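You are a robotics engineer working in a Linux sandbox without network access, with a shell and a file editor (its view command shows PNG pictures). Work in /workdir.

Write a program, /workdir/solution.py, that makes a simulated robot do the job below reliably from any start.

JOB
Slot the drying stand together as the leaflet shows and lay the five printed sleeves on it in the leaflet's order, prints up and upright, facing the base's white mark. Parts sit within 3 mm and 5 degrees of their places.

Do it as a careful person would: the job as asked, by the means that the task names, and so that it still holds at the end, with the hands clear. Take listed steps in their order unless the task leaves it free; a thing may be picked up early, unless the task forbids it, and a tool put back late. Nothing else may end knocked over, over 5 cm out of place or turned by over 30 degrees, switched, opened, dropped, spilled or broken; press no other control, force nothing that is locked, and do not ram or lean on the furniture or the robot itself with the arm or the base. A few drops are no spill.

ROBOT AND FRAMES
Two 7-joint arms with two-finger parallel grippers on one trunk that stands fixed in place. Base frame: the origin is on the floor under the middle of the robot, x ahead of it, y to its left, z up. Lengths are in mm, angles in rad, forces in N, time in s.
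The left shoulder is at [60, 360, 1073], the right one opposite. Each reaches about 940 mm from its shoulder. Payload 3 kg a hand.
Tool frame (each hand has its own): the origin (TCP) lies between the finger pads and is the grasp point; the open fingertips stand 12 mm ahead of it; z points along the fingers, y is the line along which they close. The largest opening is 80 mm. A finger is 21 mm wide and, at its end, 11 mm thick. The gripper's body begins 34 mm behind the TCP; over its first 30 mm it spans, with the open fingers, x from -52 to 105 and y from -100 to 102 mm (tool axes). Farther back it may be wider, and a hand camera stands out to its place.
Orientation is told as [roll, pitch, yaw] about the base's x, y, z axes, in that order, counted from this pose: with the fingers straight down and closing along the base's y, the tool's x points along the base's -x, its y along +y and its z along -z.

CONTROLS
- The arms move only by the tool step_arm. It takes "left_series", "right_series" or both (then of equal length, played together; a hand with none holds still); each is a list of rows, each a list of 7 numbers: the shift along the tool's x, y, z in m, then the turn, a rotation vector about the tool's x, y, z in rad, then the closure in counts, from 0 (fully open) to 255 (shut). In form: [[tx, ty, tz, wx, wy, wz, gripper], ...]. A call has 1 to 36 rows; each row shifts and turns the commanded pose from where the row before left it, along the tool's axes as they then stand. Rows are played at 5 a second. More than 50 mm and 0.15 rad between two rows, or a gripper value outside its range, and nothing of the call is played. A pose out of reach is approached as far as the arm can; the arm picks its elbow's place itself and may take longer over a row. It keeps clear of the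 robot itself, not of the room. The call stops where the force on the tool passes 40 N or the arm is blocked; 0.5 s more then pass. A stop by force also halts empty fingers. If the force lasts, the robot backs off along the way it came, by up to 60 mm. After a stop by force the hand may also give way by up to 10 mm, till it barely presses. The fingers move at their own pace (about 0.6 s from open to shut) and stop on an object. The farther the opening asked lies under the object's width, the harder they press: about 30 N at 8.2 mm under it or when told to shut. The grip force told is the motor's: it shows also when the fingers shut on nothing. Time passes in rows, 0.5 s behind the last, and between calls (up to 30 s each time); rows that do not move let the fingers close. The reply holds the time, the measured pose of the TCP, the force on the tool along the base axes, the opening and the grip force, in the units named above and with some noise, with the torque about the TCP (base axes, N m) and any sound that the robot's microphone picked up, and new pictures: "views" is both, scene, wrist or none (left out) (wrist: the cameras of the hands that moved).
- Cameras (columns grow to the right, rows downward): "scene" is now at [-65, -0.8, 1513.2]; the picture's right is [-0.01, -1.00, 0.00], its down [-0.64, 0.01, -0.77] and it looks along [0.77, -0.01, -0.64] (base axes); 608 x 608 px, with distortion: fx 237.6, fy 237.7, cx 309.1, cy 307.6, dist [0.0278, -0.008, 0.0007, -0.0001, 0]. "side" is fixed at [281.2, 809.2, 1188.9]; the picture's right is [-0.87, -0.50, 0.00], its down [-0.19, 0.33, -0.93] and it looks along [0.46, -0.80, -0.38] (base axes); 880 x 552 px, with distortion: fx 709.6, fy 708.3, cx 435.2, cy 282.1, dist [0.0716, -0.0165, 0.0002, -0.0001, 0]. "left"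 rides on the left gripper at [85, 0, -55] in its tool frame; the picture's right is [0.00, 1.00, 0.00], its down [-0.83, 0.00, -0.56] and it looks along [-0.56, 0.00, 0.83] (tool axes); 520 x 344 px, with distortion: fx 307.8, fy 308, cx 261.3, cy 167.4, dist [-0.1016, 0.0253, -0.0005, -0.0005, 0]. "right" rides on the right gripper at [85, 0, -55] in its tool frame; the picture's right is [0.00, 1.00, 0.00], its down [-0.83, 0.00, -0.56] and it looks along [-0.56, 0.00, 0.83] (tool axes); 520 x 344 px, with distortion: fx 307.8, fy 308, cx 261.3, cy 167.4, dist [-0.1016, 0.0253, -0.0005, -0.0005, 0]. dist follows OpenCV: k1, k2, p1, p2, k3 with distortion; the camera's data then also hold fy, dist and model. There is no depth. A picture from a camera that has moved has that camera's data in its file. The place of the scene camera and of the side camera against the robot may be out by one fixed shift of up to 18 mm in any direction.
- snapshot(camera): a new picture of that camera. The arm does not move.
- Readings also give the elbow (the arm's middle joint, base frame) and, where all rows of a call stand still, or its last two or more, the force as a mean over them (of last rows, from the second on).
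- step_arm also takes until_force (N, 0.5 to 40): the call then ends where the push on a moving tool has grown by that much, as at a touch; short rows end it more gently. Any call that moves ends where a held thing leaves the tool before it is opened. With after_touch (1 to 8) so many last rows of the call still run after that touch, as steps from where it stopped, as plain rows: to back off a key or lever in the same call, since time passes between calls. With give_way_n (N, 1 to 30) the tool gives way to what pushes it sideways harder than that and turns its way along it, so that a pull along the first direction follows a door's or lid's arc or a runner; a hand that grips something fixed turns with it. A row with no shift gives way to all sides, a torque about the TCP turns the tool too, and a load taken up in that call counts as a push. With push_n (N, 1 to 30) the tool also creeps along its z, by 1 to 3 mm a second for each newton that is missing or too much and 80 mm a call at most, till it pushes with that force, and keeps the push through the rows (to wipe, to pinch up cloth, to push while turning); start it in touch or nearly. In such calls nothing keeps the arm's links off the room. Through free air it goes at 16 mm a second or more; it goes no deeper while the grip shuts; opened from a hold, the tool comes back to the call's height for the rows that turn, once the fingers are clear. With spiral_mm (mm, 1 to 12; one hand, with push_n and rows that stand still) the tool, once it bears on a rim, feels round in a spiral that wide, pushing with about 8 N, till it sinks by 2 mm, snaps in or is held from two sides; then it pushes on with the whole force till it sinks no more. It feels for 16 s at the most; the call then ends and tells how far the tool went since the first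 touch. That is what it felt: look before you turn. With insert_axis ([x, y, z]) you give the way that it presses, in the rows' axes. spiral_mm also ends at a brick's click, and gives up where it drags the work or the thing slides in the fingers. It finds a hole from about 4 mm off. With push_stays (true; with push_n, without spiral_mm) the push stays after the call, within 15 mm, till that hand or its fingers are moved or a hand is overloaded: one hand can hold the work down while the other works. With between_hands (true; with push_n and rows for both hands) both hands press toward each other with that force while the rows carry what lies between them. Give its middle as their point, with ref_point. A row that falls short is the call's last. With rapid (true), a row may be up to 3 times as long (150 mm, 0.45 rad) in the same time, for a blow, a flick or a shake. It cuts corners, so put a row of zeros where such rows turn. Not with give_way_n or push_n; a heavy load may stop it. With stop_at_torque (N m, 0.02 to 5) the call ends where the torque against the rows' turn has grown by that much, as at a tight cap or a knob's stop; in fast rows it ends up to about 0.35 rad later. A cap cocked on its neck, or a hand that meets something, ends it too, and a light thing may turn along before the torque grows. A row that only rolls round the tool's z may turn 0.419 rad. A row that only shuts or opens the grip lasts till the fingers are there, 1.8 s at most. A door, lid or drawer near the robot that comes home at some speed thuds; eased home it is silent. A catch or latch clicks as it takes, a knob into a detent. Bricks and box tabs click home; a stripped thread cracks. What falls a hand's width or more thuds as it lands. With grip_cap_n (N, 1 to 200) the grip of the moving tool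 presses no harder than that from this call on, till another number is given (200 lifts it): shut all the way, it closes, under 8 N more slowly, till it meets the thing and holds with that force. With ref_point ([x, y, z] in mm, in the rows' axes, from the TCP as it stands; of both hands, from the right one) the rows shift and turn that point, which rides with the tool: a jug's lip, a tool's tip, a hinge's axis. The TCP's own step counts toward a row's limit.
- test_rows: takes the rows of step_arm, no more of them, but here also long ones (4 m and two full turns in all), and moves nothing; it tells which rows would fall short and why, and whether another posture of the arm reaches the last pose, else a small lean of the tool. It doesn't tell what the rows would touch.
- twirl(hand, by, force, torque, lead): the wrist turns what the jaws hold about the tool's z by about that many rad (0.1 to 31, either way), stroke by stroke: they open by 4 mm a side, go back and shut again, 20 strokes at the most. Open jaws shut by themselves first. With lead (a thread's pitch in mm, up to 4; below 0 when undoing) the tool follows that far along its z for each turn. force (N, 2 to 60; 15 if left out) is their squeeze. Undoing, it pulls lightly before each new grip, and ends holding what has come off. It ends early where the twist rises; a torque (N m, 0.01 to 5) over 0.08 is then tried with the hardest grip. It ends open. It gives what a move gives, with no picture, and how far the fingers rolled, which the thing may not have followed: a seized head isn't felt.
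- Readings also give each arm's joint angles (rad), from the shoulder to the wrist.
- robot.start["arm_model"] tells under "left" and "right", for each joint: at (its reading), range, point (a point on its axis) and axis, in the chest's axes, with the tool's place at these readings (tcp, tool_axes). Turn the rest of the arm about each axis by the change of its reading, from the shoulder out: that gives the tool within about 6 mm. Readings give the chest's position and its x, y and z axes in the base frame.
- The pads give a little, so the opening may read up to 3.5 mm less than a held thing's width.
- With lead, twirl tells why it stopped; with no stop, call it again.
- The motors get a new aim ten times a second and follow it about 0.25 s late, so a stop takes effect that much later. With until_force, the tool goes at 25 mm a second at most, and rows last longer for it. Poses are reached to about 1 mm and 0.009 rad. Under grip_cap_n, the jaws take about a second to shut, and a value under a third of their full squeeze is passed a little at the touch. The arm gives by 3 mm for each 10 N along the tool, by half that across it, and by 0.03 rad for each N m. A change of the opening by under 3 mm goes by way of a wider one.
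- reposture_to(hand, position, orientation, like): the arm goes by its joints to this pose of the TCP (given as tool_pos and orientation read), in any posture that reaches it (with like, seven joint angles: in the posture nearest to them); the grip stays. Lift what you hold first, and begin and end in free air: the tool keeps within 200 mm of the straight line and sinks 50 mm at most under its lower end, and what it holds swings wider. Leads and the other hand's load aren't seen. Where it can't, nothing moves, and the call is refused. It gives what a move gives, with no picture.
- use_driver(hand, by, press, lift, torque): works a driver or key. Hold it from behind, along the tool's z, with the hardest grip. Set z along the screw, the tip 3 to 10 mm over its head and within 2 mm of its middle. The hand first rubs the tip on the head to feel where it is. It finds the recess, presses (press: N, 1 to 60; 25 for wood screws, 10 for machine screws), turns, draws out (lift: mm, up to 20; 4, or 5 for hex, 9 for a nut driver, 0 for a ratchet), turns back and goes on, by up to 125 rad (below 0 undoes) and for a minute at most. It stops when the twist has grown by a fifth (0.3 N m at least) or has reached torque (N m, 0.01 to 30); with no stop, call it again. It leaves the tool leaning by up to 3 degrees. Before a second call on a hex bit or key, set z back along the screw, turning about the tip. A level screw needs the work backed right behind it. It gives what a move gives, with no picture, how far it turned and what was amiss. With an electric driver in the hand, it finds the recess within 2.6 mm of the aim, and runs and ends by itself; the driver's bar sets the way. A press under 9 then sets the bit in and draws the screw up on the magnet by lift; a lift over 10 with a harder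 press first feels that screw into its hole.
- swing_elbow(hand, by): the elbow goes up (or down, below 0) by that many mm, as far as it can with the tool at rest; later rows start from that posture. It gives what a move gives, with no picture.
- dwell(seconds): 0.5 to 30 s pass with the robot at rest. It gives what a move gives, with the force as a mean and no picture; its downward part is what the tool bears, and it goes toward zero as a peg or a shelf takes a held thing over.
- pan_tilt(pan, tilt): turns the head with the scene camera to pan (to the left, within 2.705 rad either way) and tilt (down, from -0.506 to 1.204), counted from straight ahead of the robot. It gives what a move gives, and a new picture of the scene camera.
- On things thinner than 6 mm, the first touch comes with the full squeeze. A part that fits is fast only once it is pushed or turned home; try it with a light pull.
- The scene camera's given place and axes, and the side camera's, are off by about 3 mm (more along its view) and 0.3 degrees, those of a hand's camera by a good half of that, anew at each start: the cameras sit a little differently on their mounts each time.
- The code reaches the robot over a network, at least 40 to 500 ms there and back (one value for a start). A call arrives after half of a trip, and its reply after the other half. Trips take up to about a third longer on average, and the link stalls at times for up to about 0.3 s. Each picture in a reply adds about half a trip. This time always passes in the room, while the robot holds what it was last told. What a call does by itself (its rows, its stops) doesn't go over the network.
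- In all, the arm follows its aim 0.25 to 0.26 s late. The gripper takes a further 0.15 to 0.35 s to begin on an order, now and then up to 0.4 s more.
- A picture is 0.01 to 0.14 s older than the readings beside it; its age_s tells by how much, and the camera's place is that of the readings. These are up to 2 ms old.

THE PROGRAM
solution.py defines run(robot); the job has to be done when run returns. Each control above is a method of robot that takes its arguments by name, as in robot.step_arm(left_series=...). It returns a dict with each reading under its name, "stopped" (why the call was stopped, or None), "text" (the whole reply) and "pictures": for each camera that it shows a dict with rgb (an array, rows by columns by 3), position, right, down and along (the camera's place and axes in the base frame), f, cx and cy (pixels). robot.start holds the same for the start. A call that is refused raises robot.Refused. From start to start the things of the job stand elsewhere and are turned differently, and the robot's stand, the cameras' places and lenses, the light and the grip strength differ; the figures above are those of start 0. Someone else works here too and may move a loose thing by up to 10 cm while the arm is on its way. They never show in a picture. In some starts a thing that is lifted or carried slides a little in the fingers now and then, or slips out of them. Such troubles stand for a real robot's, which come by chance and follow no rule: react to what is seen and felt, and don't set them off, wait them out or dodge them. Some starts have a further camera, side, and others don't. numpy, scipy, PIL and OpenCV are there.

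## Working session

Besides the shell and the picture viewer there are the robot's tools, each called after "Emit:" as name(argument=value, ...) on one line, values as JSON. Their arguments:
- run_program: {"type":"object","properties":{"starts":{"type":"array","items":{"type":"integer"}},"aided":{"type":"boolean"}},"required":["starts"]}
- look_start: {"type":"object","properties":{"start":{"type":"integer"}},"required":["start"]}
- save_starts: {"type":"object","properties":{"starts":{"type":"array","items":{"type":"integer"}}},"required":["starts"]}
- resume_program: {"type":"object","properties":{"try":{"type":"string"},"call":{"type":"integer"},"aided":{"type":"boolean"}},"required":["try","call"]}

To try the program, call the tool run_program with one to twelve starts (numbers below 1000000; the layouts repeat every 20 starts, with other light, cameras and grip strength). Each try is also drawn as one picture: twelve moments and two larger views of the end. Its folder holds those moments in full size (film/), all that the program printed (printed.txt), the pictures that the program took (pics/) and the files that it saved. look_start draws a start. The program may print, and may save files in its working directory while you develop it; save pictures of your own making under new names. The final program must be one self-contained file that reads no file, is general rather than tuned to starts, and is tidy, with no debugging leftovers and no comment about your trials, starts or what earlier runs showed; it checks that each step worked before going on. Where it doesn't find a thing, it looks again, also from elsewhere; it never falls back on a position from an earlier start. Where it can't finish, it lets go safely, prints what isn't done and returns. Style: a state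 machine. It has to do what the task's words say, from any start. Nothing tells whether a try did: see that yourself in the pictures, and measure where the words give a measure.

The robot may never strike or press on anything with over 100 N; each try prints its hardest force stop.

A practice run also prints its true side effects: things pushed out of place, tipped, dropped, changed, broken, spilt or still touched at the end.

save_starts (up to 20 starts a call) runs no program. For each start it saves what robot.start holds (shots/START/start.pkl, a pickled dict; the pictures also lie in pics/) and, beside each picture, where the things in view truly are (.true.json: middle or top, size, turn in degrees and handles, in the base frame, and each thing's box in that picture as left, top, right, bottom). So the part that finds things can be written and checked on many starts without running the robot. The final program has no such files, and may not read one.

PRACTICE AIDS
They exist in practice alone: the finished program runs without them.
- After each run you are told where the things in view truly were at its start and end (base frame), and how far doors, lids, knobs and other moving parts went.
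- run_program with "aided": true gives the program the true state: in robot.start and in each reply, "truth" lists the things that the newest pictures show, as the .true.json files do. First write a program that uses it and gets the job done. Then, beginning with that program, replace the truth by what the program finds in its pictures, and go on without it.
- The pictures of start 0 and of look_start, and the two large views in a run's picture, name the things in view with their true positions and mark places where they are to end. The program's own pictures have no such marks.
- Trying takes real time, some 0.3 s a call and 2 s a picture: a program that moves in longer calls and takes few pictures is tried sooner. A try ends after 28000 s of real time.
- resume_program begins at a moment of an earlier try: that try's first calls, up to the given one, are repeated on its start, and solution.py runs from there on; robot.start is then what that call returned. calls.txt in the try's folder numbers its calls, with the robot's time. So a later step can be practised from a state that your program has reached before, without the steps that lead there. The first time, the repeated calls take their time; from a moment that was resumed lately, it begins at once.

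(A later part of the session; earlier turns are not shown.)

```bash
cd /workdir; cat src/h_job.py
```

```text
# ---------------------------------------------------------------------------- the job

State = Enum("State", "SURVEY CALIBRATE READ CHOOSE FIND PLAN DRAW SHOVE PICK CARRY ALIGN SEAT CHECK PUT_BACK REVIEW "
                      "RECOVER LEAVE DONE")
PATIENCE = 12


class Job:
    """Each state is a method that does its step, checks it and returns the next state."""

    def __init__(self, robot):
        self.bench = Bench(robot)
        self.places = []
        self.part = self.route = self.push = None
        self.origin = None    # the tool pose at which the part in hand can be put back
        self.astray = None    # the part that has just got away and is still to be sought
        self.drawn = 0.0      # how far the stand has been drawn toward the robot
        self.to_draw = 0.0    # how far it is to be drawn next

    def run(self):
        state = State.SURVEY
        while state is not State.DONE:
            debug.state(self, state)  # dbg
            try:
                state = getattr(self, state.name.lower())()
            except (Setback, self.bench.robot.Refused) as setback:
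                self.count_setback(f"{state.name.lower()}: {setback}")
                state = State.DONE if state is State.LEAVE else State.RECOVER
            if self.bench.setbacks >= PATIENCE and state in (State.RECOVER, State.PUT_BACK, State.SHOVE):
                print("too many setbacks in a row")
                state = State.LEAVE
        missing = [place.name for place in self.places if place.part is None] if self.places else ["everything"]
        print("not done: " + ", ".join(missing) if missing else "all done")

    def count_setback(self, what):
        print(what)
        debug.say("SETBACK", what)  # dbg
        self.bench.setbacks += 1

    @property
    def step(self):
        """The empty places of the leaflet's first unfinished step."""
        empty = [place for place in self.places if place.part is None]
        return [place for place in empty if place.name == empty[0].name]

    @property
    def goal(self):
        """Where the part is to be let go."""
        return self.bench.base.pose @ self.route.goal

    def tool_over_goal(self, height):
        return raised(self.goal, height) @ inverse(self.route.hand.hold)

    def lose(self, part, *spots):
        self.bench.lose(part, *spots)
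        self.astray = part

    def survey(self):
        for attempt in range(len(HEAD_LOOKS)):
            view = self.bench.overview(attempt)
            if self.bench.spot_base(view) and self.bench.spot_leaflet(view):
                return State.READ if self.places else State.CALIBRATE
        raise Setback("the base and the leaflet are not to be seen")

    def calibrate(self):
        if not self.bench.calibrate():
            raise Setback("the hands' views of the base do not agree")
        return State.READ

    def read(self):
        order = self.bench.read_leaflet()
        if not order:
            raise Setback("the leaflet cannot be read")
        self.places, self.bench.setbacks = slat_places() + sleeve_places(order), 0
        return State.CHOOSE

    def choose(self):
        """Ticks off what sits in its place and turns to the next step."""
        bench = self.bench
        for place, part in itertools.product(self.step, list(bench.loose)):
            if place.takes(bench.base, part):
                part.pose, place.part, self.bench.setbacks = place.nearest_pose(bench.base, part), part, 0
                bench.bumps, bench.shoves = [], []
                bench.loose.remove(part)
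                bench.fixed.append(part)
                if part.name in SLATS and self.step and self.step[0].shape is SLEEVE:
                    self.to_draw = -self.drawn
                return State.CHOOSE
        if self.to_draw:
            return State.DRAW
        if not self.step:
            return State.REVIEW
        return State.PLAN if not self.astray and self.waiting() else State.FIND

    def waiting(self):
        return [part for part in self.bench.loose if part.name == self.step[0].name]

    def find(self):
        """Seeks what has got away where it may have come to lie, then all over the bench."""
        bench, name, astray = self.bench, self.step[0].name, self.astray
        for part, spot in [entry for entry in bench.lost if entry[0] is astray or entry[0].name == name][:5]:
            self.part = bench.seek(part, spot)
            if self.part:
                break
        self.astray = None
        if self.waiting():
            return State.CHOOSE
        for spot in bench.hints(name, bench.overview()):
            found = bench.inspect(name, spot)
            middle = np.mean([part.middle for part in found] or [spot], axis=0)
            if np.linalg.norm(middle - spot) > 50:
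                bench.inspect(name, middle)
            if self.waiting():
                return State.CHOOSE
        raise Setback(f"no {name} is to be seen")

    def plan(self):
        bench, vary = self.bench, 8 * self.bench.setbacks
        if self.part not in self.waiting():
            self.part = min(self.waiting(), key=lambda part: np.linalg.norm(part.middle - bench.base.middle))
        part = self.part
        miss = self.step[0].miss(bench.base, part)
        if part.shape is SLEEVE and np.linalg.norm(miss[1:3]) < 2 and np.linalg.norm(miss[3:]) < 0.07:
            self.push = plan_shove(bench, part, -miss[0] * unit(part.pose[:3, 0] * [1, 1, 0]))
            if self.push and self.bench.setbacks < 4:
                return State.SHOVE
        route = first_in_reach(bench, part, routes(bench, part, self.step, vary))
        if route:
            self.route = route
            return State.PICK
        if all(hand.load is None for hand in bench.hands):
            self.to_draw = needed_draw(bench, part, self.step, 8 + vary / 2)
            if self.to_draw:
                return State.DRAW
            self.push = plan_clearing(bench, part, self.step, vary)
            if self.push:
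                return State.SHOVE
        raise Setback(f"the {part.name} cannot be taken to its place")

    def draw(self):
        """Pulls the stand by one of its slats: nearer if a place is out of reach, and back when the slats are in."""
        bench, way = self.bench, np.array([-self.to_draw, 0.0, 0.0])
        option = plan_draw(bench, way)
        if option is None:
            self.to_draw = 0.0
            raise Setback("the stand cannot be drawn")
        hand, part, grip = option
        debug.say("draw", self.to_draw, hand.name, part.name, debug.ps(part.pose), grip.tool[:3, 3])  # dbg
        hand.width = grip.width
        bench.travel(hand, part.pose @ grip.tool @ shift(z=-80))
        if not bench.follow_stand([bench.look(hand)]):
            raise Setback("the stand is not to be made out")
        if not hand.close_in(part, grip):
            raise Setback(f"the fingers have met something beside the {part.name}")
        hand.jaws(0)
        start, self.to_draw = hand.tool, 0.0
        for _ in range(4):
            if not hand.feel(shift(*way) @ start, 25, stride=5):
                break
        self.drawn += start[0, 3] - hand.tool[0, 3]
        bench.move_stand(shift(hand.tool[0, 3] - start[0, 3]) @ bench.base.pose)
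        hand.jaws(grip.width + 4)
        hand.move(hand.aim @ shift(z=-30), stride=10)
        if not bench.follow_stand(bench.views_of(bench.base.middle, 2)):
            raise Setback("the stand is not to be made out")
        return State.CHOOSE

    def shove(self):
        hand, part, tool, way, on_top = self.push
        debug.say("shove", hand.name, part.name, way.round(1), debug.ps(tool), on_top)  # dbg
        hand.width = 0
        self.count_setback(f"shove: the {part.name} has to be moved")
        self.bench.travel(hand, raised(tool, 35))
        self.bench.shoves.append((part.middle, way))
        self.lose(part, part.middle + way)
        hand.settle(raised(tool, 25), within=1.5)
        if on_top:
            if not hand.feel(raised(tool, -12), 3):
                raise Setback(f"the {part.name} is not under the fingers")
            hand.play(hand.path([shift(*way) @ hand.aim], 3), push_n=4, insert_axis=list(-hand.aim[2, :3]))
        else:
            if hand.feel(tool, 3):
                hand.move(raised(hand.aim, 1.5))
            hand.feel(shift(*way) @ hand.aim, 4, stride=5)
            hand.move(shift(*-4 * unit(way)) @ hand.aim)
        hand.move(raised(hand.aim, 35), stride=10)
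        part.pose = shift(*way) @ part.pose
        return State.FIND

    def pick(self):
        bench, part, (hand, grip, _, _) = self.bench, self.part, self.route
        giver = bench.other(hand) if bench.other(hand).load is part else None
        hand.width = grip.width
        if giver:
            hand.fly([part.pose @ grip.tool @ shift(z=-140)])
        bench.travel(hand, part.pose @ grip.tool @ shift(z=-60))
        view = bench.look(hand)
        debug.show("pick", [view], [part], bench.besides(part))  # dbg
        if giver and not bench.measure_hold(giver, [view, bench.look(giver)]):
            raise Setback(f"the {part.name} is not to be made out in the fingers")
        if giver and apart(hand.tool, part.pose @ grip.tool)[1] > 1:
            self.count_setback(f"pick: the {part.name} is the other way round")
            return State.PLAN
        if not giver and not bench.refit([view], part, [1, 1, 0.5, 0.01, 0.003, 0.01]):
            self.lose(part)
            raise Setback(f"the {part.name} is not where it was")
        if not hand.close_in(part, grip):
            if not giver:
                bench.bumps += [Body("bump", BUMP, finger.pose) for finger in gripper(hand.tool, hand.opening)[:2]]
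                self.lose(part)
            raise Setback(f"the fingers have met something beside the {part.name}")
        hand.grasp(part, grip)
        if not hand.holding:
            raise Setback(f"the fingers have missed the {part.name}")
        if giver:
            self.origin = pose(self.tool_over_goal(0)[:3, :3], self.origin[:3, 3] + 40 * UP)
            giver.release(giver.opening + 12)
            giver.move(giver.aim @ shift(z=-30), giver.aim @ shift(z=-130), stride=15)
        else:
            self.origin = hand.aim
            hand.move(raised(hand.aim, 25), stride=8)
        return State.CARRY

    def carry(self):
        """Takes the part over its goal, and the other hand to where it can watch."""
        bench, (hand, _, place, _) = self.bench, self.route
        debug.flip(self)  # dbg
        tools = [self.tool_over_goal(height) for height in ((0, 110, place.depth + HOVER) if place else (0,))]
        bench.travel(hand, tools[-1])
        watcher = bench.other(hand)
        watcher.width = 80
        options = plan_watch(bench, hand, tools)
        for tool in options[bench.setbacks:] + options[:bench.setbacks]:
            stations = bench.route(watcher, tool)
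            if not bench.crowded(watcher, stations) and watcher.can_follow(stations):
                watcher.fly(stations)
                break
        return State.ALIGN

    def align(self):
        bench, part, hand = self.bench, self.part, self.route.hand
        views = [bench.look(bench.other(hand)), bench.look(hand)]
        debug.dump("align", views, part=part)  # dbg
        if not hand.holding or not bench.measure_hold(hand, views):
            raise Setback(f"the {part.name} is not to be made out in the fingers")
        if self.route.place is None:
            debug.show("offer", views, [part], bench.besides(part))  # dbg
            return State.PLAN
        before = bench.base.pose
        if not bench.follow_stand(views):
            raise Setback("the base is not to be made out")
        debug.show("align", views, [part, bench.base], bench.besides(part))  # dbg
        self.route = self.route._replace(goal=roomy_goal(bench, hand, self.route.place))
        debug.say("goal tilt", debug.ps(self.goal))  # dbg
        pitch = to_twist(hand.hold @ self.route.grip.held)[4]
        if (abs(pitch) > 0.16 or hand.slack(self.tool_over_goal(0)) < -5) and hand.reaches(self.origin):
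            self.count_setback(f"align: the {part.name} cannot be seated with this grip")
            return State.PUT_BACK
        return State.SEAT if apart(before, bench.base.pose)[0] < 8 else State.CARRY

    def seat(self):
        part, (hand, grip, place, _) = self.part, self.route
        if hand.feel(self.tool_over_goal(place.depth + 4), 5, stride=5):
            raise Setback(f"the {part.name} has met something above its place")
        hand.settle(self.tool_over_goal(place.depth + 3), within=0.8)
        debug.say("over", debug.tw(inverse(self.goal) @ part.pose))  # dbg
        if part.shape is SLEEVE:
            if not hand.feel(self.tool_over_goal(3.5), 4):
                hand.settle(self.tool_over_goal(3.5), within=0.8)
                hand.feel(self.tool_over_goal(0.3), 4)
        else:
            hand.feel(self.tool_over_goal(-2.5), 8)
            if part.pose[2, 3] - self.goal[2, 3] > 3 and hand.holding:
                debug.say("before spiral", debug.tw(inverse(self.goal) @ part.pose))  # dbg
                hand.play([hand.aim] * 4, push_n=10, spiral_mm=2.5, insert_axis=list(-hand.aim[2, :3]))
        debug.say("down", debug.tw(inverse(self.goal) @ part.pose))  # dbg
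        if part.pose[2, 3] - self.goal[2, 3] > 3 and hand.holding:
            raise Setback(f"the {part.name} does not go in")
        hand.release(grip.span + (9 if part.shape is SLEEVE else 6))
        hand.move(hand.aim @ shift(z=-25), stride=10)
        return State.CHECK

    def check(self):
        bench, part, (hand, _, place, _) = self.bench, self.part, self.route
        hand.width = 80
        hand.move(raised(hand.aim, 85))
        views = [bench.look(bench.other(hand)), bench.look(hand)]
        starts = [place.nearest_pose(bench.base, part), part.pose, part.pose @ HALF_TURN]
        part.pose = starts[0]
        bench.follow_stand(views)
        debug.dump("check", views, part=part)  # dbg
        found, share = best_fit(views, part, starts, [3, 3, 3, 0.05, 0.03, 0.03], bench.besides(part),
                                reaches=(5, 4, 3, 2, 2))
        part.pose = found.pose
        debug.say("check", part.name, debug.tw(from_twist(place.miss(bench.base, part))), round(share, 2))  # dbg
        debug.show("check", views, [part, bench.base], bench.things)  # dbg
        if share < 0.6 or not place.takes(bench.base, part) or other_ink(views, part, bench.besides(part)):
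            self.lose(part)
            raise Setback(f"the {part.name} is not seen to sit in its place")
        return State.CHOOSE

    def put_back(self):
        """Sets a part that sits badly in the fingers down where it came from, so that it can be taken anew."""
        hand = max(self.bench.hands, key=lambda hand: hand.holding)
        self.bench.travel(hand, raised(self.origin, 55))
        hand.feel(self.origin, 4, stride=5)
        hand.let_go()
        self.lose(self.part)
        return State.CHOOSE

    def review(self):
        """Looks over the guards and the sleeves, which rest on all the other parts, and takes up what has come out."""
        bench = self.bench
        views = bench.views_of(bench.level(bench.base.middle, 45)[:3, 3], 3)
        if not bench.follow_stand(views):
            raise Setback("the stand is not to be made out")
        debug.dump("review", views)  # dbg
        for place in [place for place in self.places if place.shape in (GUARD, SLEEVE)]:
            part = place.part
            found, share = best_fit(views, part, [part.pose], [2, 2, 2, 0.03, 0.02, 0.02], bench.besides(part))
            debug.say("review", part.name, debug.tw(from_twist(place.miss(bench.base, found))), round(share, 2), round(agreement(views, found, bench.besides(part))[1]))  # dbg
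            if gone(views, found, bench.besides(part)) or (share > 0.7 and not place.takes(bench.base, found)):
                bench.fixed.remove(part)
                place.part = None
                self.lose(part)
                raise Setback(f"the {part.name} has come out of its place")
        return State.LEAVE

    def recover(self):
        """Backs the hands away from the work and takes the job up where it can go on."""
        bench, part = self.bench, self.part
        holder = next((hand for hand in bench.hands if hand.holding), None)
        for hand in bench.hands:
            if hand is not holder:
                if hand.load is not None and holder is None and part in bench.loose:
                    # A fall is noticed a little late, so the part lies rather back along its way.
                    back = (self.origin[:3, 3] if self.origin is not None else part.middle) - part.middle
                    ways = np.outer(np.minimum((100, 260, -30), np.linalg.norm(back)), unit(back))
                    self.lose(part, *(part.middle + ways))
                hand.let_go()
            if hand.stuck:
                hand.get_free()
        if holder is None:
            return State.CHOOSE if self.places else State.SURVEY
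        if holder is not self.route.hand:
            self.route = Plan(holder, None, None, inverse(bench.base.pose) @ part.pose)
        else:
            holder.play(holder.path([raised(holder.aim, 30)], 10))
        bench.park(bench.other(holder))
        return State.PUT_BACK if bench.setbacks % 3 == 0 and holder.reaches(self.origin) else State.CARRY

    def leave(self):
        """Puts a part that is still held back where it came from, or down where it is, and takes the hands away."""
        bench = self.bench
        for hand in sorted(bench.hands, key=lambda hand: hand.holding):
            with contextlib.suppress(Setback):
                if hand.holding and hand.reaches(self.origin):
                    self.put_back()
            if hand.holding:
                hand.feel(raised(hand.aim, bench.table - hand.aim[2, 3]), 4, stride=5)
            hand.let_go()
        for hand in bench.hands:
            with contextlib.suppress(Setback):
                bench.park(hand)
        return State.DONE


def run(robot):
    debug.begin(robot)  # dbg
    Job(robot).run()
```

```bash
cd /workdir; cat src/a_head.py src/e_hand.py
```

```text
"""Builds the drying stand and lays the printed sleeves on it.

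Every part has a small solid model.  Its pose comes from fitting the model's edges to the
pictures of the two hand cameras, which are first calibrated on the stand's base.  A state
machine picks, carries, seats and checks one part after the other, in the leaflet's order.
Lengths are in mm, angles in rad, poses are 4 x 4 matrices in the robot's base frame.
"""
import contextlib
import functools
import itertools
from collections import namedtuple
from enum import Enum

import cv2
import numpy as np
from scipy.fft import fft2, ifft2
from scipy.spatial.transform import Rotation

# ---------------------------------------------------------------------------- arms

FINGERS_DOWN = turn("y", np.pi)
CAMERA = shift(85, 0, -55) @ turn("y", -0.598) @ turn("z", np.pi / 2)
UPPER_ARM, FOREARM, WRIST_OFFSET, HAND_LENGTH = 326.6, 392.7, 88.0, 207.0
STRETCH = 708.0
HAND_BALLS = np.array([(0, -32, -12, 28), (0, 32, -12, 28), (0, -68, -69, 48), (0, 0, -69, 48), (0, 68, -69, 48),
                       (88, 0, -65, 32), (60, 0, -100, 32), (-40, 0, -57, 28),
                       (0, 0, -135, 55), (0, 0, -200, 58), (0, 0, -265, 55)], float)


class Setback(Exception):
    """A step has not worked."""


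def raised(place, by):
    return shift(z=by) @ place


def vantage(target, azimuth, elevation, distance):
    """The tool pose whose camera looks at a point from that way and that far."""
    camera = shift(*target) @ turn("z", azimuth) @ turn("y", np.pi / 2 + elevation) @ turn("z", np.pi / 2)
    return camera @ shift(z=-distance) @ inverse(CAMERA)


def ball_gap(first, second):
    spans = np.linalg.norm(first[:, None, :3] - second[None, :, :3], axis=2)
    return (spans - first[:, None, 3] - second[None, :, 3]).min()


class Linkage:
    """An arm's joints."""

    def __init__(self, model, chest):
        self.joints = list(zip(model["at"], np.array(model["point"]) + chest, np.array(model["axis"])))
        self.tool = pose(np.transpose(model["tool_axes"]), np.add(model["tcp"], chest))
        self.limits = np.transpose(model["range"])

    def chain(self, angles):
        """The tool's pose at these joint angles, and each joint's axis and place."""
        link, axes, points = np.eye(4), [], []
        for angle, (at, point, axis) in zip(angles, self.joints):
            axes.append(link[:3, :3] @ axis)
            points.append(apply(link, point))
            link = link @ shift(*point) @ from_twist(np.r_[0, 0, 0, (angle - at) * axis]) @ shift(*-point)
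        return link @ self.tool, np.array(axes), np.array(points)

    def follow(self, angles, goal, free=np.ones(7), rounds=3):
        """The angles at a nearby pose, and the elbow's place.  The arm turns its free joints as little as it can."""
        for _ in range(rounds):
            tool, axes, points = self.chain(angles)
            rates = np.vstack([np.cross(axes, tool[:3, 3] - points).T, axes.T]) * free
            step = np.linalg.pinv(rates) @ np.r_[goal[:3, 3] - tool[:3, 3], to_twist(goal @ inverse(tool))[3:]]
            angles = angles + step / max(np.abs(step).max() / 0.4, 1)
        return angles, points[3]

    def margin(self, angles, goal):
        """How far the joints are from their limits; below zero also if they do not bring the tool to the goal."""
        arrives = np.dot(apart(self.chain(angles)[0], goal), [1, 100]) < 2
        return np.min([angles - self.limits[0], self.limits[1] - angles]) if arrives else -1.0


class Hand:
    """One arm with its gripper and camera.  Both hands share one dict of the newest readings."""

    def __init__(self, robot, name, readings):
        self.robot, self.name, self.readings = robot, name, readings
        self.linkage = Linkage(readings["arm_model"][name], readings["chest position"])
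        self.side = 1 if name == "left" else -1
        self.shoulder = np.array(readings["chest position"]) + [60, 360 * self.side, 0]
        self.mount, self.aim, self.width = Mount(), self.tool, self.opening
        self.home = shift(320, 380 * self.side, 1080) @ FINGERS_DOWN
        self.load = self.hold = None
        self.span, self.stuck = 0.0, False

    @property
    def tool(self):
        lean = Rotation.from_euler("xyz", self.readings[self.name + "_orientation"]).as_matrix()
        return pose(lean, self.readings[self.name + "_tool_pos"]) @ FINGERS_DOWN

    @property
    def opening(self):
        return self.readings[self.name + "_opening"]

    @property
    def angles(self):
        return np.array(self.readings[self.name + "_joint angles"])

    @property
    def holding(self):
        return self.load is not None and self.width + 2.5 < self.opening < self.span + 3.5

    def bearing(self, point):
        return np.arctan2(point[1] - self.shoulder[1], point[0] - self.shoulder[0])

    def wrist(self, tool):
        flange = apply(tool, [0, 0, -HAND_LENGTH])
        back = self.shoulder - flange
        return flange + WRIST_OFFSET * unit(back - (back @ tool[:3, 2]) * tool[:3, 2])

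    def spin(self, tool):
        """The tool's heading, counted the way that the last joint can turn."""
        angle = 2 * np.arctan2(*Rotation.from_matrix((tool @ FINGERS_DOWN)[:3, :3]).as_quat()[2:])
        middle = self.bearing(self.wrist(tool)) - self.side * np.pi / 4
        return middle + wrap(angle - middle)

    def slack(self, tool):
        """How far within its reach the arm is at a pose, in mm."""
        wrist = self.wrist(tool)
        span = np.linalg.norm(wrist - self.shoulder)
        spin = self.spin(tool) - self.bearing(wrist) + self.side * np.pi / 4
        return min(STRETCH - span, span - 222, wrist[0] - 150, 200 * (2.7 - abs(spin)))

    def elbow(self, wrist):
        """The highest place of the elbow."""
        span = min(np.linalg.norm(wrist - self.shoulder), UPPER_ARM + FOREARM - 1)
        way = unit(wrist - self.shoulder)
        along = (span ** 2 + UPPER_ARM ** 2 - FOREARM ** 2) / (2 * span)
        return self.shoulder + along * way + np.sqrt(max(UPPER_ARM ** 2 - along ** 2, 0)) * unit(UP - way[2] * way)

    def posture(self, tool, twist=0.0):
        """The joint angles and the elbow's place at a pose, for a twist of the upper arm; with none it is highest."""
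        bearing, spin = self.side * self.bearing(self.wrist(tool)), self.side * self.spin(tool)
        guess = np.array([-bearing - twist, 0.3, twist, 2.0, 0.0, 1.3, spin - bearing])
        return self.linkage.follow(guess, tool, np.array([1, 1, 0, 1, 1, 1, 1]), rounds=10)

    def reaches(self, tool):
        """Whether the arm can take a pose with its elbow up."""
        return self.slack(tool) > 0 and self.linkage.margin(self.posture(tool)[0], tool) > 0.08

    def balls(self, tool, elbow=None):
        """Balls that wrap the hand and the forearm at a pose."""
        wrist = self.wrist(tool)
        forearm = np.c_[np.linspace(wrist, self.elbow(wrist) if elbow is None else elbow, 5), np.full(5, 72)]
        return np.vstack([np.c_[apply(tool, HAND_BALLS[:, :3]), HAND_BALLS[:, 3]], forearm])

    def path(self, stations, stride=40.0, swing=0.13):
        """Poses that lead from the last order through the stations.

        A slight lean turns along with the hand, which keeps a part level; a steep one would wring the wrist that way.
        """
        def split(tool):
            spin = self.spin(tool)
            lean = turn("z", -spin * slight) @ tool @ FINGERS_DOWN @ turn("z", -spin * (1 - slight))
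            return np.r_[tool[:3, 3], spin, to_twist(lean)[3:]]

        def join(point):
            spin, lean = point[3], from_twist(np.r_[0, 0, 0, point[4:]])
            return shift(*point[:3]) @ turn("z", spin * slight) @ lean @ turn("z", spin * (1 - slight)) @ FINGERS_DOWN

        poses = [self.aim]
        for goal in stations:
            slight = max(poses[-1][2, 2], goal[2, 2]) < -0.45
            first, last = split(poses[-1]), split(goal)
            change = last - first
            count = max(np.linalg.norm(change[:3]) / stride, (abs(change[3]) + np.linalg.norm(change[4:])) / swing, 1)
            poses += map(join, np.linspace(first, last, int(np.ceil(count)) + 1)[1:])
        return poses

    def rows(self, poses):
        closure = int(np.clip(round((80 - self.width) * 255 / 80), 0, 255))
        steps = [to_twist(inverse(a) @ b) / [1000, 1000, 1000, 1, 1, 1] for a, b in zip(poses, poses[1:])]
        return [[*map(float, step), closure] for step in steps]

    def can_follow(self, stations):
        rows = self.rows(self.path(stations, 300.0, 0.8))
        return "every row is in reach" in self.robot.test_rows(**{self.name + "_series": rows[:36]})["text"]

    def play(self, poses, views="none", **options):
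        """Runs through the poses and tells why the arm stopped short, if it did."""
        rows = self.rows(poses)
        for first in range(0, len(rows), 36):
            reply = self.robot.step_arm(**{self.name + "_series": rows[first:first + 36]}, views=views, **options)
            self.readings.update(reply)
            if reply["stopped"]:
                break
        debug.played(self, poses, options, reply)  # dbg
        # The arm's own idea of its aim drifts over long moves; after short ones the readings count for less.
        trust = 1.0 if reply["stopped"] or "push_n" in options else min(apart(poses[0], poses[-1])[0] / 60, 1.0)
        self.aim = poses[-1]
        self.trust_readings(trust)
        if self.load is not None:
            self.load.pose = self.tool @ self.hold
        return reply["stopped"]

    def trust_readings(self, share):
        self.aim = self.aim @ from_twist(share * to_twist(inverse(self.aim) @ self.tool))

    def move(self, *stations, stride=40.0):
        stopped = self.play(self.path(stations, stride))
        if not stopped and 12 < apart(self.tool, stations[-1])[0] < 70:
            # An arm that is nearly stretched falls behind its rows.
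            stopped = self.play(self.path(stations[-1:], 8))
        if self.load is not None and not self.holding:
            raise Setback(f"the {self.load.name} has left the fingers")
        if stopped:
            raise Setback(f"the {self.name} arm has been stopped: {stopped}")
        if apart(self.tool, stations[-1])[0] > 12:
            self.stuck = True
            raise Setback(f"the {self.name} arm has got stuck")

    def elbow_room(self, tool, angles, elbow):
        """How much farther the elbow may stray: outward, where the room is unknown, or aside from its highest place."""
        wrist = self.wrist(tool)
        if abs(angles[2]) > 1.5 or self.linkage.margin(angles, tool) < 0.05:
            return -1000.0
        outward = max(395, self.side * wrist[1]) - self.side * elbow[1]
        return min(outward, 130 - np.linalg.norm(elbow - self.elbow(wrist)))

    def better_posture(self, tool, angles, elbow):
        """Joint angles that are worth changing to at a pose, or None."""
        room = self.elbow_room(tool, angles, elbow)
        if room >= 0:
            return None
        postures = [self.posture(tool, twist) for twist in (0, -0.15, 0.15, -0.3, 0.3)]
        best = max(postures, key=lambda posture: min(self.elbow_room(tool, *posture), 40))
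        return best[0] if self.elbow_room(tool, *best) > room + 25 else None

    def fly(self, stations):
        """A long move through free air.  The elbow drifts as the hand turns, and is put back before it strays."""
        poses, angles, leg = self.path(stations, 40.0, 0.12), self.angles, []
        for last, tool in zip(poses, poses[1:]):
            angles, elbow = self.linkage.follow(angles, tool)
            leg.append(tool)
            vertical = abs(unit(tool[:3, 3] - last[:3, 3])[2]) >= 0.95
            strays = not vertical and self.better_posture(tool, angles, elbow) is not None
            if strays or len(leg) == 15 or tool is poses[-1]:
                self.move(*leg, stride=45)
                if strays:
                    self.right_elbow()
                angles, leg = self.angles, []

    def reposture(self, goal, angles):
        """Goes to a pose by the joints."""
        orientation = Rotation.from_matrix((goal @ FINGERS_DOWN)[:3, :3]).as_euler("xyz")
        with contextlib.suppress(self.robot.Refused):
            self.readings.update(self.robot.reposture_to(hand=self.name, position=goal[:3, 3].tolist(),
                                                         orientation=orientation.tolist(), like=angles.tolist()))
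        debug.say("  swing", self.readings[self.name + "_elbow"], self.angles, (angles - self.angles).round(2), self.readings["t"])  # dbg
        self.trust_readings(1.0)

    def right_elbow(self):
        """Takes a better posture where the hand is, if there is one."""
        if self.elbow(self.wrist(self.tool))[2] - self.readings[self.name + "_elbow"][2] > 50:
            with contextlib.suppress(self.robot.Refused):
                self.readings.update(self.robot.swing_elbow(hand=self.name, by=300))
            debug.say("  swung", self.readings[self.name + "_elbow"], self.angles)  # dbg
        self.trust_readings(1.0)
        angles = self.better_posture(self.tool, *self.linkage.follow(self.angles, self.tool))
        if angles is not None:
            self.reposture(self.tool, angles)

    def get_free(self):
        """Takes a stuck arm up at a slant and, if a joint is at its limit, by its joints to an upright hand."""
        debug.say("  UNWIND", self.angles)  # dbg
        way = unit(([600, 200 * self.side, 0] - self.aim[:3, 3]) * [1, 1, 0])
        self.feel(shift(*90 * way + 100 * UP) @ self.aim, 8, stride=5)
        self.stuck = False
        if self.linkage.margin(self.angles, self.linkage.chain(self.angles)[0]) < 0.05:
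            goal = shift(*(self.home + self.tool)[:3, 3] / 2) @ FINGERS_DOWN
            self.reposture(goal, self.posture(goal)[0])

    def settle(self, goal, within):
        """Goes to a pose and corrects what the readings show to be left over."""
        for _ in range(5):
            self.move(goal, stride=15)
            distance, angle = apart(self.tool, goal)
            if distance < within and angle < within / 130:
                break
            self.trust_readings(0.6)

    def feel(self, goal, force, stride=3.0):
        """Creeps toward a pose till it is there or meets something; tells whether it met something."""
        return bool(self.play(self.path([goal], stride, 0.03), until_force=force))

    def jaws(self, width):
        self.width = width
        self.play([self.aim] * 4)

    def close_in(self, body, grip):
        """Brings the open fingers down on both sides of a body; tells whether they get there."""
        tool = body.pose @ grip.tool
        if self.feel(tool @ shift(z=-grip.overlap - 4), 5, stride=5):
            return False
        self.settle(tool @ shift(z=-grip.overlap - 4), within=1.0)
        if self.feel(tool, 5) and apply(inverse(self.tool), tool[:3, 3])[2] > grip.overlap - 2:
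            return False
        aside = apply(inverse(self.tool), tool[:3, 3])[1]
        if abs(aside) > 1.2:
            self.trust_readings(1.0)
            self.move(self.aim @ shift(y=aside))
        return True

    def grasp(self, body, grip):
        """Shuts the fingers on a body, which centres it between them."""
        self.jaws(max(grip.span - (5.0 if body.shape is SLEEVE else 9.0), 0))
        x, _, z = apply(inverse(self.tool) @ body.pose, grip.held[:3, 3])
        self.load, self.hold, self.span = body, shift(x, 0, z) @ inverse(grip.held), grip.span
        body.pose = self.tool @ self.hold

    def release(self, width):
        self.load = None
        self.jaws(width)

    def let_go(self):
        """Opens the fingers a little and draws them back from whatever they are at."""
        self.release(min(max(self.width, self.opening + 6), 80))
        if apart(self.tool, self.home)[0] > 20:
            self.play(self.path([self.aim @ shift(z=-35)], 10))

    def look(self, other):
        self.play([self.aim] * 2, views="wrist")
        blockers = gripper(self.tool, self.opening)[:2] + gripper(other.tool, other.opening)
        return View(self.readings["pictures"][self.name], self.mount, blockers)
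```

```bash
cd /workdir; cat src/f_bench.py
```

```text
# ---------------------------------------------------------------------------- finding things

SLATS = {"bearer": BEARER, "rail": RAIL, "guard": GUARD}
HUES = {"red": 357, "orange": 28, "green": 128, "blue": 215, "purple": 282}
BENCH_MIDDLE = shift(600, 0, 767)
RACK_LEVEL, BOARD_LEVEL, TRAVEL_LEVEL = -19.2, -9.0, 160.0
ALL_ROUND = np.radians(np.arange(-180, 180, 1.5))

# How far a body may be off along and about its own axes when it is fitted.
SLIDING = np.array([10, 10, 0.3, 0, 0, 0.1])
RESTING = np.array([5, 5, 2, 0.05, 0.02, 0.05])
FALLEN = np.array([8, 8, 8, 0.3, 0.08, 0.08])

# Ways to look over the bench: the head's pan and tilt.
HEAD_LOOKS = ((0.0, 0.75), (0.3, 0.8), (-0.3, 0.8), (0.0, 0.55), (0.0, 1.0))
# Ways for a hand to look at a point: azimuth from the arm's own bearing, elevation in degrees, distance.
CALIBRATION_LOOKS = ((0.55, 73, 330), (0.55, 42, 260), (-0.25, 56, 210), (-1.0, 78, 300), (-1.0, 45, 280),
                     (1.25, 70, 230))
SEARCH_LOOKS = ((0.0, 62, 330), (-0.9, 62, 340), (0.9, 62, 340), (0.0, 80, 380), (0.0, 45, 330), (-0.5, 45, 360),
                (0.5, 45, 360), (-1.4, 75, 330), (1.4, 75, 330))


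def ink_names(colours):
    """For colours relative to white: the number of the nearest ink in HUES, and how strong the colour is."""
    hue, saturation, _ = np.moveaxis(cv2.cvtColor(np.float32(colours).reshape(-1, 1, 3), cv2.COLOR_RGB2HSV), 2, 0)
    miss = np.abs(wrap(np.radians(hue - list(HUES.values()))))
    return miss.argmin(axis=1).reshape(colours.shape[:-1]), saturation.reshape(colours.shape[:-1])


def colours_on(views, body, points, others=()):
    points = apply(body.pose, points)
    seen = [sample(view.rgb, view.project(points))[view.clear(points, others)] for view in views]
    return np.vstack(seen) + 1


def ink_of(views, body, others=()):
    """The colour of a sleeve's print, or None if there is none to be seen."""
    rim = colours_on(views, body, [(x, y, 3) for x in (-116, -105, -98, 114, 119) for y in (-14, 0, 14)], others)
    field = colours_on(views, body, [(x, y, 3) for x in range(-85, 101, 5) for y in (-15, 15)], others)
    if len(rim) < 3 or len(field) < 10:
        return None
    inks, strength = ink_names(field / np.median(rim, axis=0))
    votes = np.bincount(inks[strength > 0.25], minlength=len(HUES))
    return list(HUES)[votes.argmax()] if votes.max() > 0.5 * len(field) else None


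def other_ink(views, part, others):
    """Whether a part is a sleeve that shows another colour than the one it is taken for."""
    return part.shape is SLEEVE and ink_of(views, part, others) not in (None, part.name)


def right_colours(views, part, others):
    """Whether a part that is taken for a sleeve shows its print or, if it lies overturned, its white back."""
    if part.shape is not SLEEVE or part.pose[2, 2] > -0.6:
        return part.shape is not SLEEVE or ink_of(views, part, others) == part.name
    back = colours_on(views, part, [(x, y, 0) for x in range(-100, 101, 10) for y in (-12, 0, 12)], others)
    bright = np.percentile([view.rgb.max(axis=2) for view in views], 95)
    return len(back) > 20 and np.mean(back.min(axis=1) > np.maximum(0.7 * back.max(axis=1), 0.5 * bright)) > 0.8


def plainness(view, base):
    """The share of the base's top that shows one and the same colour."""
    top = colours_on([view], base, [(x, y, 0) for x in range(-120, 121, 20) for y in (-75, -50, -25, 25, 50, 75)])
    return np.mean(np.abs(top / np.median(top, axis=0) - 1).max(axis=1) < 0.3) if len(top) else 0.0


def marked(views, base):
    """Whether the white mark is at the end of the base where it is taken to be."""
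    front, back = (colours_on(views, base, [(x, y, 0) for x in range(-30, 31, 10)]) for y in (MARK[1], -MARK[1]))
    return min(len(front), len(back)) > 0 and np.median(front) > 1.3 * np.median(back)


def order_on(view, leaflet):
    """The sleeves from back to front as the leaflet's view from above shows them, or None."""
    across, down = np.meshgrid(np.arange(-75, 76), np.arange(70, -56, -1))
    points = apply(leaflet.pose, np.dstack([across + PANEL[0], down + PANEL[1], 0 * down]))
    page = sample(view.rgb, view.project(points))
    inks, strength = ink_names((page + 1) / np.percentile(page + 1, 85, axis=(0, 1)))
    inked = (strength > 0.15) & (page.max(axis=2) > 0.3 * page.max())
    bars = np.array([cv2.blur(np.float32(inked & (inks == k)), (45, 5)) for k in range(len(HUES))])
    stack = np.array([bars[:, 13 * row:len(page) - 13 * (4 - row)] for row in range(5)])
    weakest = stack.max(axis=1).min(axis=0)
    row, column = np.unravel_index(weakest.argmax(), weakest.shape)
    order = [list(HUES)[k] for k in stack[:, :, row, column].argmax(axis=1)]
    debug.page(page, weakest.max(), order)  # dbg
    return order if weakest.max() > 0.4 and len(set(order)) == len(HUES) else None


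def best_fit(views, body, starts, play, others=(), reaches=(4, 3, 2, 2)):
    """The body as fitted from the best of these poses, and how well the pictures bear it out."""
    finds, shares = [body.at(start) for start in starts], []
    for find in finds:
        fit(views, {find: play}, others, reaches=reaches)
        share, points = agreement(views, find, others)
        shares.append(share * points / (points + 10))
    debug.say("  best_fit", body.name, len(finds), [(debug.ps(finds[i].pose), round(shares[i], 2)) for i in np.argsort(shares)[::-1][:3]])  # dbg
    return (finds[np.argmax(shares)], max(shares)) if finds else (body, 0.0)


def either_way(part):
    """A part's pose and, where its ends differ, the poses turned end for end that look much the same."""
    pivots = {RAIL: [0], SLEEVE: [0, PRINT_MIDDLE]}.get(part.shape, [])
    return [part.pose] + [part.pose @ shift(2 * x) @ HALF_TURN for x in pivots]


def locate(views, body, frame, reach, angles, cell, play, others=(), count=4):
    starts = [place for _, place in search(views, body, frame, reach, angles, cell, count)]
    return best_fit(views, body, starts, play, others)


def gone(views, body, others):
    """Whether the views would show a body and don't."""
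    share, points = agreement(views, body, others)
    return points > 60 and share < 0.5


class Bench:
    """The two hands and what is known about the things in front of them."""

    def __init__(self, robot):
        self.robot, readings = robot, dict(robot.start)
        self.hands = [Hand(robot, name, readings) for name in ("left", "right")]
        self.base, self.leaflet = Body("base", BASE, BENCH_MIDDLE), None
        self.loose, self.fixed = [], []
        self.lost = []        # parts whose poses are not known any more, each with a spot where it may be
        self.bumps = []       # where the fingertips have met something unknown
        self.shoves = []      # from where and which way parts have been shoved
        self.head = Mount()
        self.setbacks = 0     # since the last part went into its place; they vary the next attempt

    @property
    def things(self):
        return [self.base] + self.fixed + self.loose + [self.leaflet] * (self.leaflet is not None)

    @property
    def table(self):
        return self.base.pose[2, 3] - BASE_HEIGHT

    def besides(self, body):
        return [thing for thing in self.things if thing is not body]

    def other(self, hand):
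        return self.hands[1 - self.hands.index(hand)]

    def nearest_first(self, point):
        return sorted(self.hands, key=lambda hand: np.linalg.norm(hand.shoulder - point))

    def level(self, point, above_base):
        return shift(point[0], point[1], self.base.pose[2, 3] + above_base)

    def move_stand(self, place):
        change = place @ np.linalg.inv(self.base.pose)
        for body in [self.base] + self.fixed:
            body.pose = change @ body.pose

    # Getting about.

    def route(self, hand, goal):
        """Stations that lead over everything; a part is carried no higher than it has to be."""
        floor = self.base.pose[2, 3] + TRAVEL_LEVEL
        if hand.load is not None:
            tops = [thing.points[:, 2].max() for thing in self.besides(hand.load) if thing is not self.leaflet]
            hangs = [tool[2, 3] - body.points[:, 2].min() for tool in hand.path([goal], 2000, 0.4)
                     for body in gripper(tool, hand.opening) + [hand.load.at(tool @ hand.hold)]]
            floor = max(tops + [self.table + 64]) + max(hangs) + 28
        return [raised(tool, floor - tool[2, 3]) for tool in (hand.aim, goal) if tool[2, 3] < floor - 1] + [goal]

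    def crowded(self, hand, stations):
        """Whether the other arm stands in the way."""
        other = self.other(hand)
        balls = other.balls(other.tool, other.readings[other.name + "_elbow"])
        return min(ball_gap(hand.balls(tool), balls) for tool in hand.path(stations, 40.0, 0.25)) < 20

    def roomy(self, hand, tool, subject):
        """Whether a pose is in reach and clear of the leaflet and the parked arm.

        The room beside the bench is unknown, so the hand also stays within the robot's width or near its subject.
        """
        balls, other = hand.balls(tool), self.other(hand)
        return (ball_gap(balls, other.balls(other.home)) > 10
                and np.max(hand.side * balls[:, 1] + balls[:, 3]) < max(500, hand.side * subject[1] + 260)
                and (self.leaflet is None or np.all(self.leaflet.distance(balls[:, :3]) > balls[:, 3] + 30))
                and hand.reaches(tool))

    def park(self, hand):
        if hand.load is None and apart(hand.tool, hand.home)[0] > 20:
            hand.fly(self.route(hand, hand.home))

    def travel(self, hand, goal):
        """Goes to a pose with the other arm out of the way."""
        self.park(self.other(hand))
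        hand.fly(self.route(hand, goal))

    # Looking.

    def look(self, hand):
        return hand.look(self.other(hand))

    def tour(self, hand, target, looks):
        """Yields a view of a point from each of these ways that the hand can take up."""
        hand.width = 80
        for azimuth, elevation, distance in looks:
            tool = vantage(target, hand.bearing(target) + hand.side * azimuth, np.radians(elevation), distance)
            if self.roomy(hand, tool, target):
                self.park(self.other(hand))
                if hand.can_follow(self.route(hand, tool)):
                    self.travel(hand, tool)
                    yield self.look(hand)

    def views_of(self, spot, count):
        looks = np.roll(SEARCH_LOOKS, -2 * max(self.setbacks - 1, 0), axis=0)
        tours = (self.tour(hand, spot, looks) for hand in self.nearest_first(spot))
        views = list(itertools.islice(itertools.chain.from_iterable(tours), count))
        if len(views) < 2:
            raise Setback("the hands cannot get a view of the place")
        return views

    def overview(self, attempt=0):
        for hand in self.hands:
            self.park(hand)
        pan, tilt = HEAD_LOOKS[(self.setbacks + attempt) % len(HEAD_LOOKS)]
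        return View(self.robot.pan_tilt(pan=pan, tilt=tilt)["pictures"]["scene"], self.head)

    def spot_base(self, view):
        """Finds the base in the head's picture.  Its height there tells how far the camera's told height is off."""
        starts = []
        for frame in (raised(BENCH_MIDDLE, by) for by in (-16, -8, 0, 8, 16)):
            finds = search([view], self.base.at(frame), frame, 500, ALL_ROUND, 4, 12)
            starts += [place for _, place in finds if plainness(view, self.base.at(place)) > 0.7][:2]
        base, _ = best_fit([view], self.base, starts, [20, 20, 20, 0, 0, 0.1])
        starts = [place for place in (base.pose, base.pose @ HALF_TURN) if marked([view], base.at(place))]
        base, share = best_fit([view], base, starts, [5, 5, 5, 0, 0, 0.03])
        if share < 0.72:
            return False
        height = base.pose[2, 3] - BENCH_MIDDLE[2, 3]
        self.head.bias = raised(self.head.bias, height)
        self.move_stand(raised(base.pose, -height))
        return True

    def spot_leaflet(self, view):
        frame = self.level(self.base.pose[:3, 3] + [300, 0, 0], -BASE_HEIGHT)
        start = frame @ turn("z", -np.pi / 2) @ turn("x", LEAFLET_LEAN) @ shift(y=LEAFLET.high[1])
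        leaflet, share = locate([view], Body("leaflet", LEAFLET, start), frame, 300, np.radians(np.arange(-40, 41, 2)),
                                4, [20, 2, 20, 0.005, 0.05, 0.03], count=10)
        if share > 0.6:
            self.leaflet = leaflet
        debug.show("survey", [view], [self.base, leaflet])  # dbg
        return share > 0.6

    def calibrate(self):
        """Finds the errors of the hands' cameras, and with them the base's exact pose, from views of the base."""
        views, rough = [], self.base.pose
        for hand in self.hands:
            offsets = []
            for view in self.tour(hand, rough[:3, 3], CALIBRATION_LOOKS):
                nominal = hand.tool @ CAMERA
                twist = Rotation.from_matrix(view.told[:3, :3] @ nominal[:3, :3].T).as_rotvec()
                offsets.append(np.r_[view.told[:3, 3] - nominal[:3, 3], twist])
                views.append(view)
            if len(offsets) < 3:
                return False
            hand.mount.bias, hand.mount.seat = from_twist(np.mean(offsets, axis=0)), np.eye(4)
        self.base.pose = search(views, self.base, rough, 130, np.radians(np.arange(-45, 45, 1.5)), 3, 1)[0][1]
        fit(views, {self.base: [10, 10, 10, 0, 0, 0.1]}, mounts=[hand.mount for hand in self.hands],
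            reaches=(10, 8, 6, 4, 3, 2, 2, 2))
        debug.say("calibrated", len(views), debug.ps(self.base.pose), [to_twist(h.mount.seat) for h in self.hands], [round(agreement([view], self.base)[0], 2) for view in views])  # dbg
        debug.dump("calibrate", views)  # dbg
        if min(agreement([view], self.base)[0] for view in views) < 0.6 or not marked(views, self.base):
            return False
        # The head saw everything off by as much as it saw the base, unless that has been moved meanwhile.
        error = rough[:3, 3] - self.base.pose[:3, 3]
        if np.linalg.norm(error) < 20:
            self.head.bias, self.leaflet.pose = shift(*error) @ self.head.bias, shift(*-error) @ self.leaflet.pose
        return True

    def read_leaflet(self):
        panel = apply(self.leaflet.pose, [*PANEL[:2], 0])
        for hand in self.nearest_first(panel):
            facing = hand.side * wrap(heading(self.leaflet.pose) + np.pi / 2 - hand.bearing(panel))
            for view in self.tour(hand, panel, [(facing, 35, 270), (facing, 30, 350), (0, 40, 300), (0, 30, 430)]):
                order = order_on(view, self.leaflet)
                if order:
                    return order
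        return None

    def follow_stand(self, views):
        """Brings the poses of the base and the parts on it up to date; tells whether the views show them."""
        frame = [self.base] + [part for part in self.fixed if part.name in SLATS]
        others = [thing for thing in self.things if thing not in frame]
        known = Body("stand", Cluster(frame), self.base.pose)
        stand, share = best_fit(views, known, [known.pose], [1, 1, 0, 0, 0, 0.008], others, reaches=(3, 2, 2))
        if share < 0.55:
            stand, share = locate(views, known, known.pose, 130, np.radians(range(-45, 45)), 2, SLIDING, others, 2)
        debug.say("stand", debug.ps(stand.pose), round(share, 2))  # dbg
        if share > 0.5:
            self.move_stand(stand.pose)
        return share > 0.5

    def refit(self, views, part, play):
        """Brings the pose of a part that may have been nudged up to date; tells whether the views show it."""
        nudges = [(0, 0), (0, -2.5), (0, 2.5), (0, -5), (0, 5), (-5, 0), (5, 0)]
        found, share = best_fit(views, part, [part.pose @ shift(*nudge) for nudge in nudges], play, self.besides(part))
        debug.say("refit", part.name, debug.tw(inverse(part.pose) @ found.pose), round(share, 2))  # dbg
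        shown = share > max(0.7 - 0.04 * self.setbacks, 0.5) and not other_ink(views, found, self.besides(part))
        if shown:
            part.pose = found.pose
        return shown

    def measure_hold(self, hand, views):
        """Finds how a part really sits in the fingers, from the other hand's view and the hand's own."""
        part, tool, others = hand.load, hand.tool, self.besides(hand.load)
        views, axes = [views[0], views[1].close_up()], np.abs(hand.hold[:3, :3]).T
        play = np.r_[axes @ [3, 0.3, 3], axes @ [0.01 if hand.span == SLAT_THICKNESS else 0.08, 0.05, 0.003]]
        starts = [tool @ shift(z=slide) @ turn("y", pitch) @ hand.hold
                  for slide in (0, 4, 8) for pitch in (0, -0.07, 0.07)]
        pads = tool @ turn("x", np.pi / 2)
        starts += [place for _, place in search(views[:1], part, pads, 30, np.radians(np.arange(-30, 30.1, 0.5)), 1, 2)]
        found, share = best_fit(views, part, starts, play, others)
        # A sleeve that was taken by its blank back may be either way round.
        ways = [found.pose] + [found.pose @ HALF_TURN] * int(part.shape is SLEEVE and hand.hold[2, 2] > 0)
        found, share = best_fit(views, part, [way @ shift(x) for way in ways for x in (0, -4, 4, -9, 9)], play, others)
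        debug.say("held", part.name, "moved", debug.tw(inverse(part.pose) @ found.pose), round(share, 2), [np.round(agreement([v], found, others), 2).tolist() for v in views])  # dbg
        debug.truth("held", found)  # dbg
        if share > 0.5:
            part.pose, hand.hold = found.pose, inverse(tool) @ found.pose
        return share > 0.5

    # Parts that wait in their rack or on their board.

    def resting(self, name, point):
        if name in SLATS:
            return Body(name, SLATS[name], self.level(point, RACK_LEVEL))
        return Body(name, SLEEVE, self.level(point, BOARD_LEVEL))

    def hints(self, name, view):
        """Places where the head's picture shows something like that part, the likeliest first."""
        part = self.resting("guard" if name in SLATS else name, self.base.pose[:3, 3])
        finds = [part.at(place) for _, place in search([view], part, part.pose, 620, ALL_ROUND, 3, 24)]
        finds = [find for find in finds if self.base.distance(find.middle - [0, 0, 40]) > 5
                 and find.middle[0] > self.base.middle[0] - 220]
        if name in HUES:
            finds.sort(key=lambda find: {name: 0, None: 2}.get(ink_of([view], find), 1))
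        spots = []
        for find in finds:
            if all(np.linalg.norm(find.middle - spot) > 150 for spot in spots):
                spots.append(find.middle)
        debug.say("hints", name, np.round(spots).tolist())  # dbg
        return spots[:3]

    def take_stock(self, views, name, spot):
        """Notes the parts of that family which the views show at rest near a spot, and returns the new ones."""
        debug.dump("stock", views, spot=spot)  # dbg
        finds, taken = [], []
        for kind in SLATS if name in SLATS else [name]:
            part = self.resting(kind, spot)
            angles = np.radians(np.arange(0, 180 if kind in ("bearer", "guard") else 360, 1.0))
            finds += [(score, part.at(place)) for score, place in search(views, part, part.pose, 240, angles, 2, 14)]
        finds = [find for score, find in sorted(finds, key=lambda entry: -entry[0]) if score > 0.25]
        for _ in range(3):
            fresh = []
            for find in finds:
                if gap([find], self.things + taken + fresh) > 3:
                    fresh.append(find)
            finds, others = [find for find in finds if find not in fresh], self.things + taken + fresh
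            for find in fresh:
                rest = [other for other in others if other is not find]
                rivals = [other for other in finds if np.linalg.norm(other.middle - find.middle) < 20]
                best, _ = max((best_fit(views, rival, either_way(rival), RESTING, rest) for rival in [find] + rivals),
                              key=lambda entry: entry[1])
                find.shape, find.pose = best.shape, best.pose
                find.name = ink_of(views, find, self.things) if name in HUES else best.name
            debug.say("inspect", [(f.name, debug.ps(f.pose), np.round(agreement(views, f, others), 2).tolist()) for f in fresh])  # dbg
            taken += [find for find in fresh
                      if find.name and np.all(np.greater(agreement(views, find, others), (0.6, 60)))]
        debug.show("inspect", views, taken)  # dbg
        inks = [find.name for find in taken if find.shape is SLEEVE]
        self.loose = [part for part in self.loose if part.name not in inks] + taken
        return taken

    # Parts that have fallen or been moved, and may lie any way up.

    def lose(self, part, *spots):
        self.loose = [other for other in self.loose if other is not part]
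        self.lost = [(part, spot) for spot in spots or [part.middle]] + self.lost

    def lose_gone(self, views):
        """Gives up the poses of the loose parts that the views no longer show, and returns those parts."""
        moved = [part for part in self.loose if gone(views, part, self.things) or other_ink(views, part, self.things)]
        debug.say("gone", [part.name for part in moved])  # dbg
        for part in moved:
            self.lose(part)
        return moved

    def inspect(self, name, spot):
        views = self.views_of(spot, 3)
        self.lose_gone(views)
        return self.take_stock(views, name, spot)

    def seek(self, part, spot):
        """Looks for a lost part near a spot, and for what has moved with it; returns it if it is there."""
        views = self.views_of(self.level(spot, 10)[:3, 3], 4)
        self.follow_stand(views)
        debug.dump("seek", views, part=part, spot=spot)  # dbg
        found = self.pick_out(views, part, spot)
        moved = self.lose_gone(views)
        if moved:
            families = {other.shape is SLEEVE: other.name for other in moved}
            taken = [find for name in families.values() for find in self.take_stock(views, name, spot)]
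            found = (found or next((find for find in taken if find.name == part.name), None)
                     or self.pick_out(views, part, spot))
        if found:
            self.lost = [entry for entry in self.lost if entry[0] is not part]
        return found

    def pick_out(self, views, part, spot):
        def near(points):
            heights = points[..., 2] - self.table
            return (np.linalg.norm(points[..., :2] - spot[:2], axis=-1) < 300) & (heights > 2) & (heights < 138)

        def possible(body):
            core, parts = 0.6 * body.points + 0.4 * body.middle, self.fixed + self.loose
            return (np.mean(self.base.distance(core) < -3) < 0.05
                    and all(np.mean(thing.distance(core) < -0.6) < 0.2 for thing in parts + [self.leaflet])
                    and (body.points[:, 2].min() < self.table + 28 or gap([body], [self.base] + parts) < 8)
                    and right_colours(views, body, self.things)
                    and agreement(views, body, self.things)[1] > 75 * len(views))

        sketches, finds = [Strokes(view, self.things) for view in views], []
        for edge in straight_edges(sketches, near, 30):
            poses = poses_on_edge(part.shape, edge)
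            poses = poses[(poses[:, 2, 2] > -0.6) & (np.abs(poses[:, 2, 0]) < 0.6)]
            poses = poses[(poses[:, 2, :3] @ part.shape.points[::9].T + poses[:, 2, 3:]).min(axis=1) > self.table - 6]
            scores = stroke_scores(sketches, part.shape, poses)
            finds += [(scores[index], part.at(poses[index] @ side)) for index in np.argsort(-scores)[:6]
                      for side in [np.eye(4)] + [OVERTURN] * (part.shape is SLEEVE)]
            debug.edge(edge, scores, poses)  # dbg
        starts = [part.pose]
        for _, find in sorted(finds, key=lambda find: -find[0]):
            if (len(starts) < 12 and all(np.dot(apart(find.pose, start), [1, 50]) > 8 for start in starts)
                    and possible(find)):
                starts.append(find.pose)
        found, _ = best_fit(views, part, starts, FALLEN, self.things, reaches=(6, 5, 4, 3, 3, 2, 2))
        found, share = best_fit(views, part, either_way(found), FALLEN, self.things)
        debug.say("sought", found.name, debug.ps(found.pose), round(share, 2), round(agreement(views, found, self.things)[1]))  # dbg
        debug.truth("sought", found)  # dbg
        debug.show("seek", views, [found], self.things)  # dbg
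        if share < 0.6 or not possible(found):
            return None
        self.loose.append(found)
        for neighbour in self.loose[:-1]:
            if gap([neighbour], [found]) < 30:
                self.refit(views, neighbour, RESTING)
        return found
```

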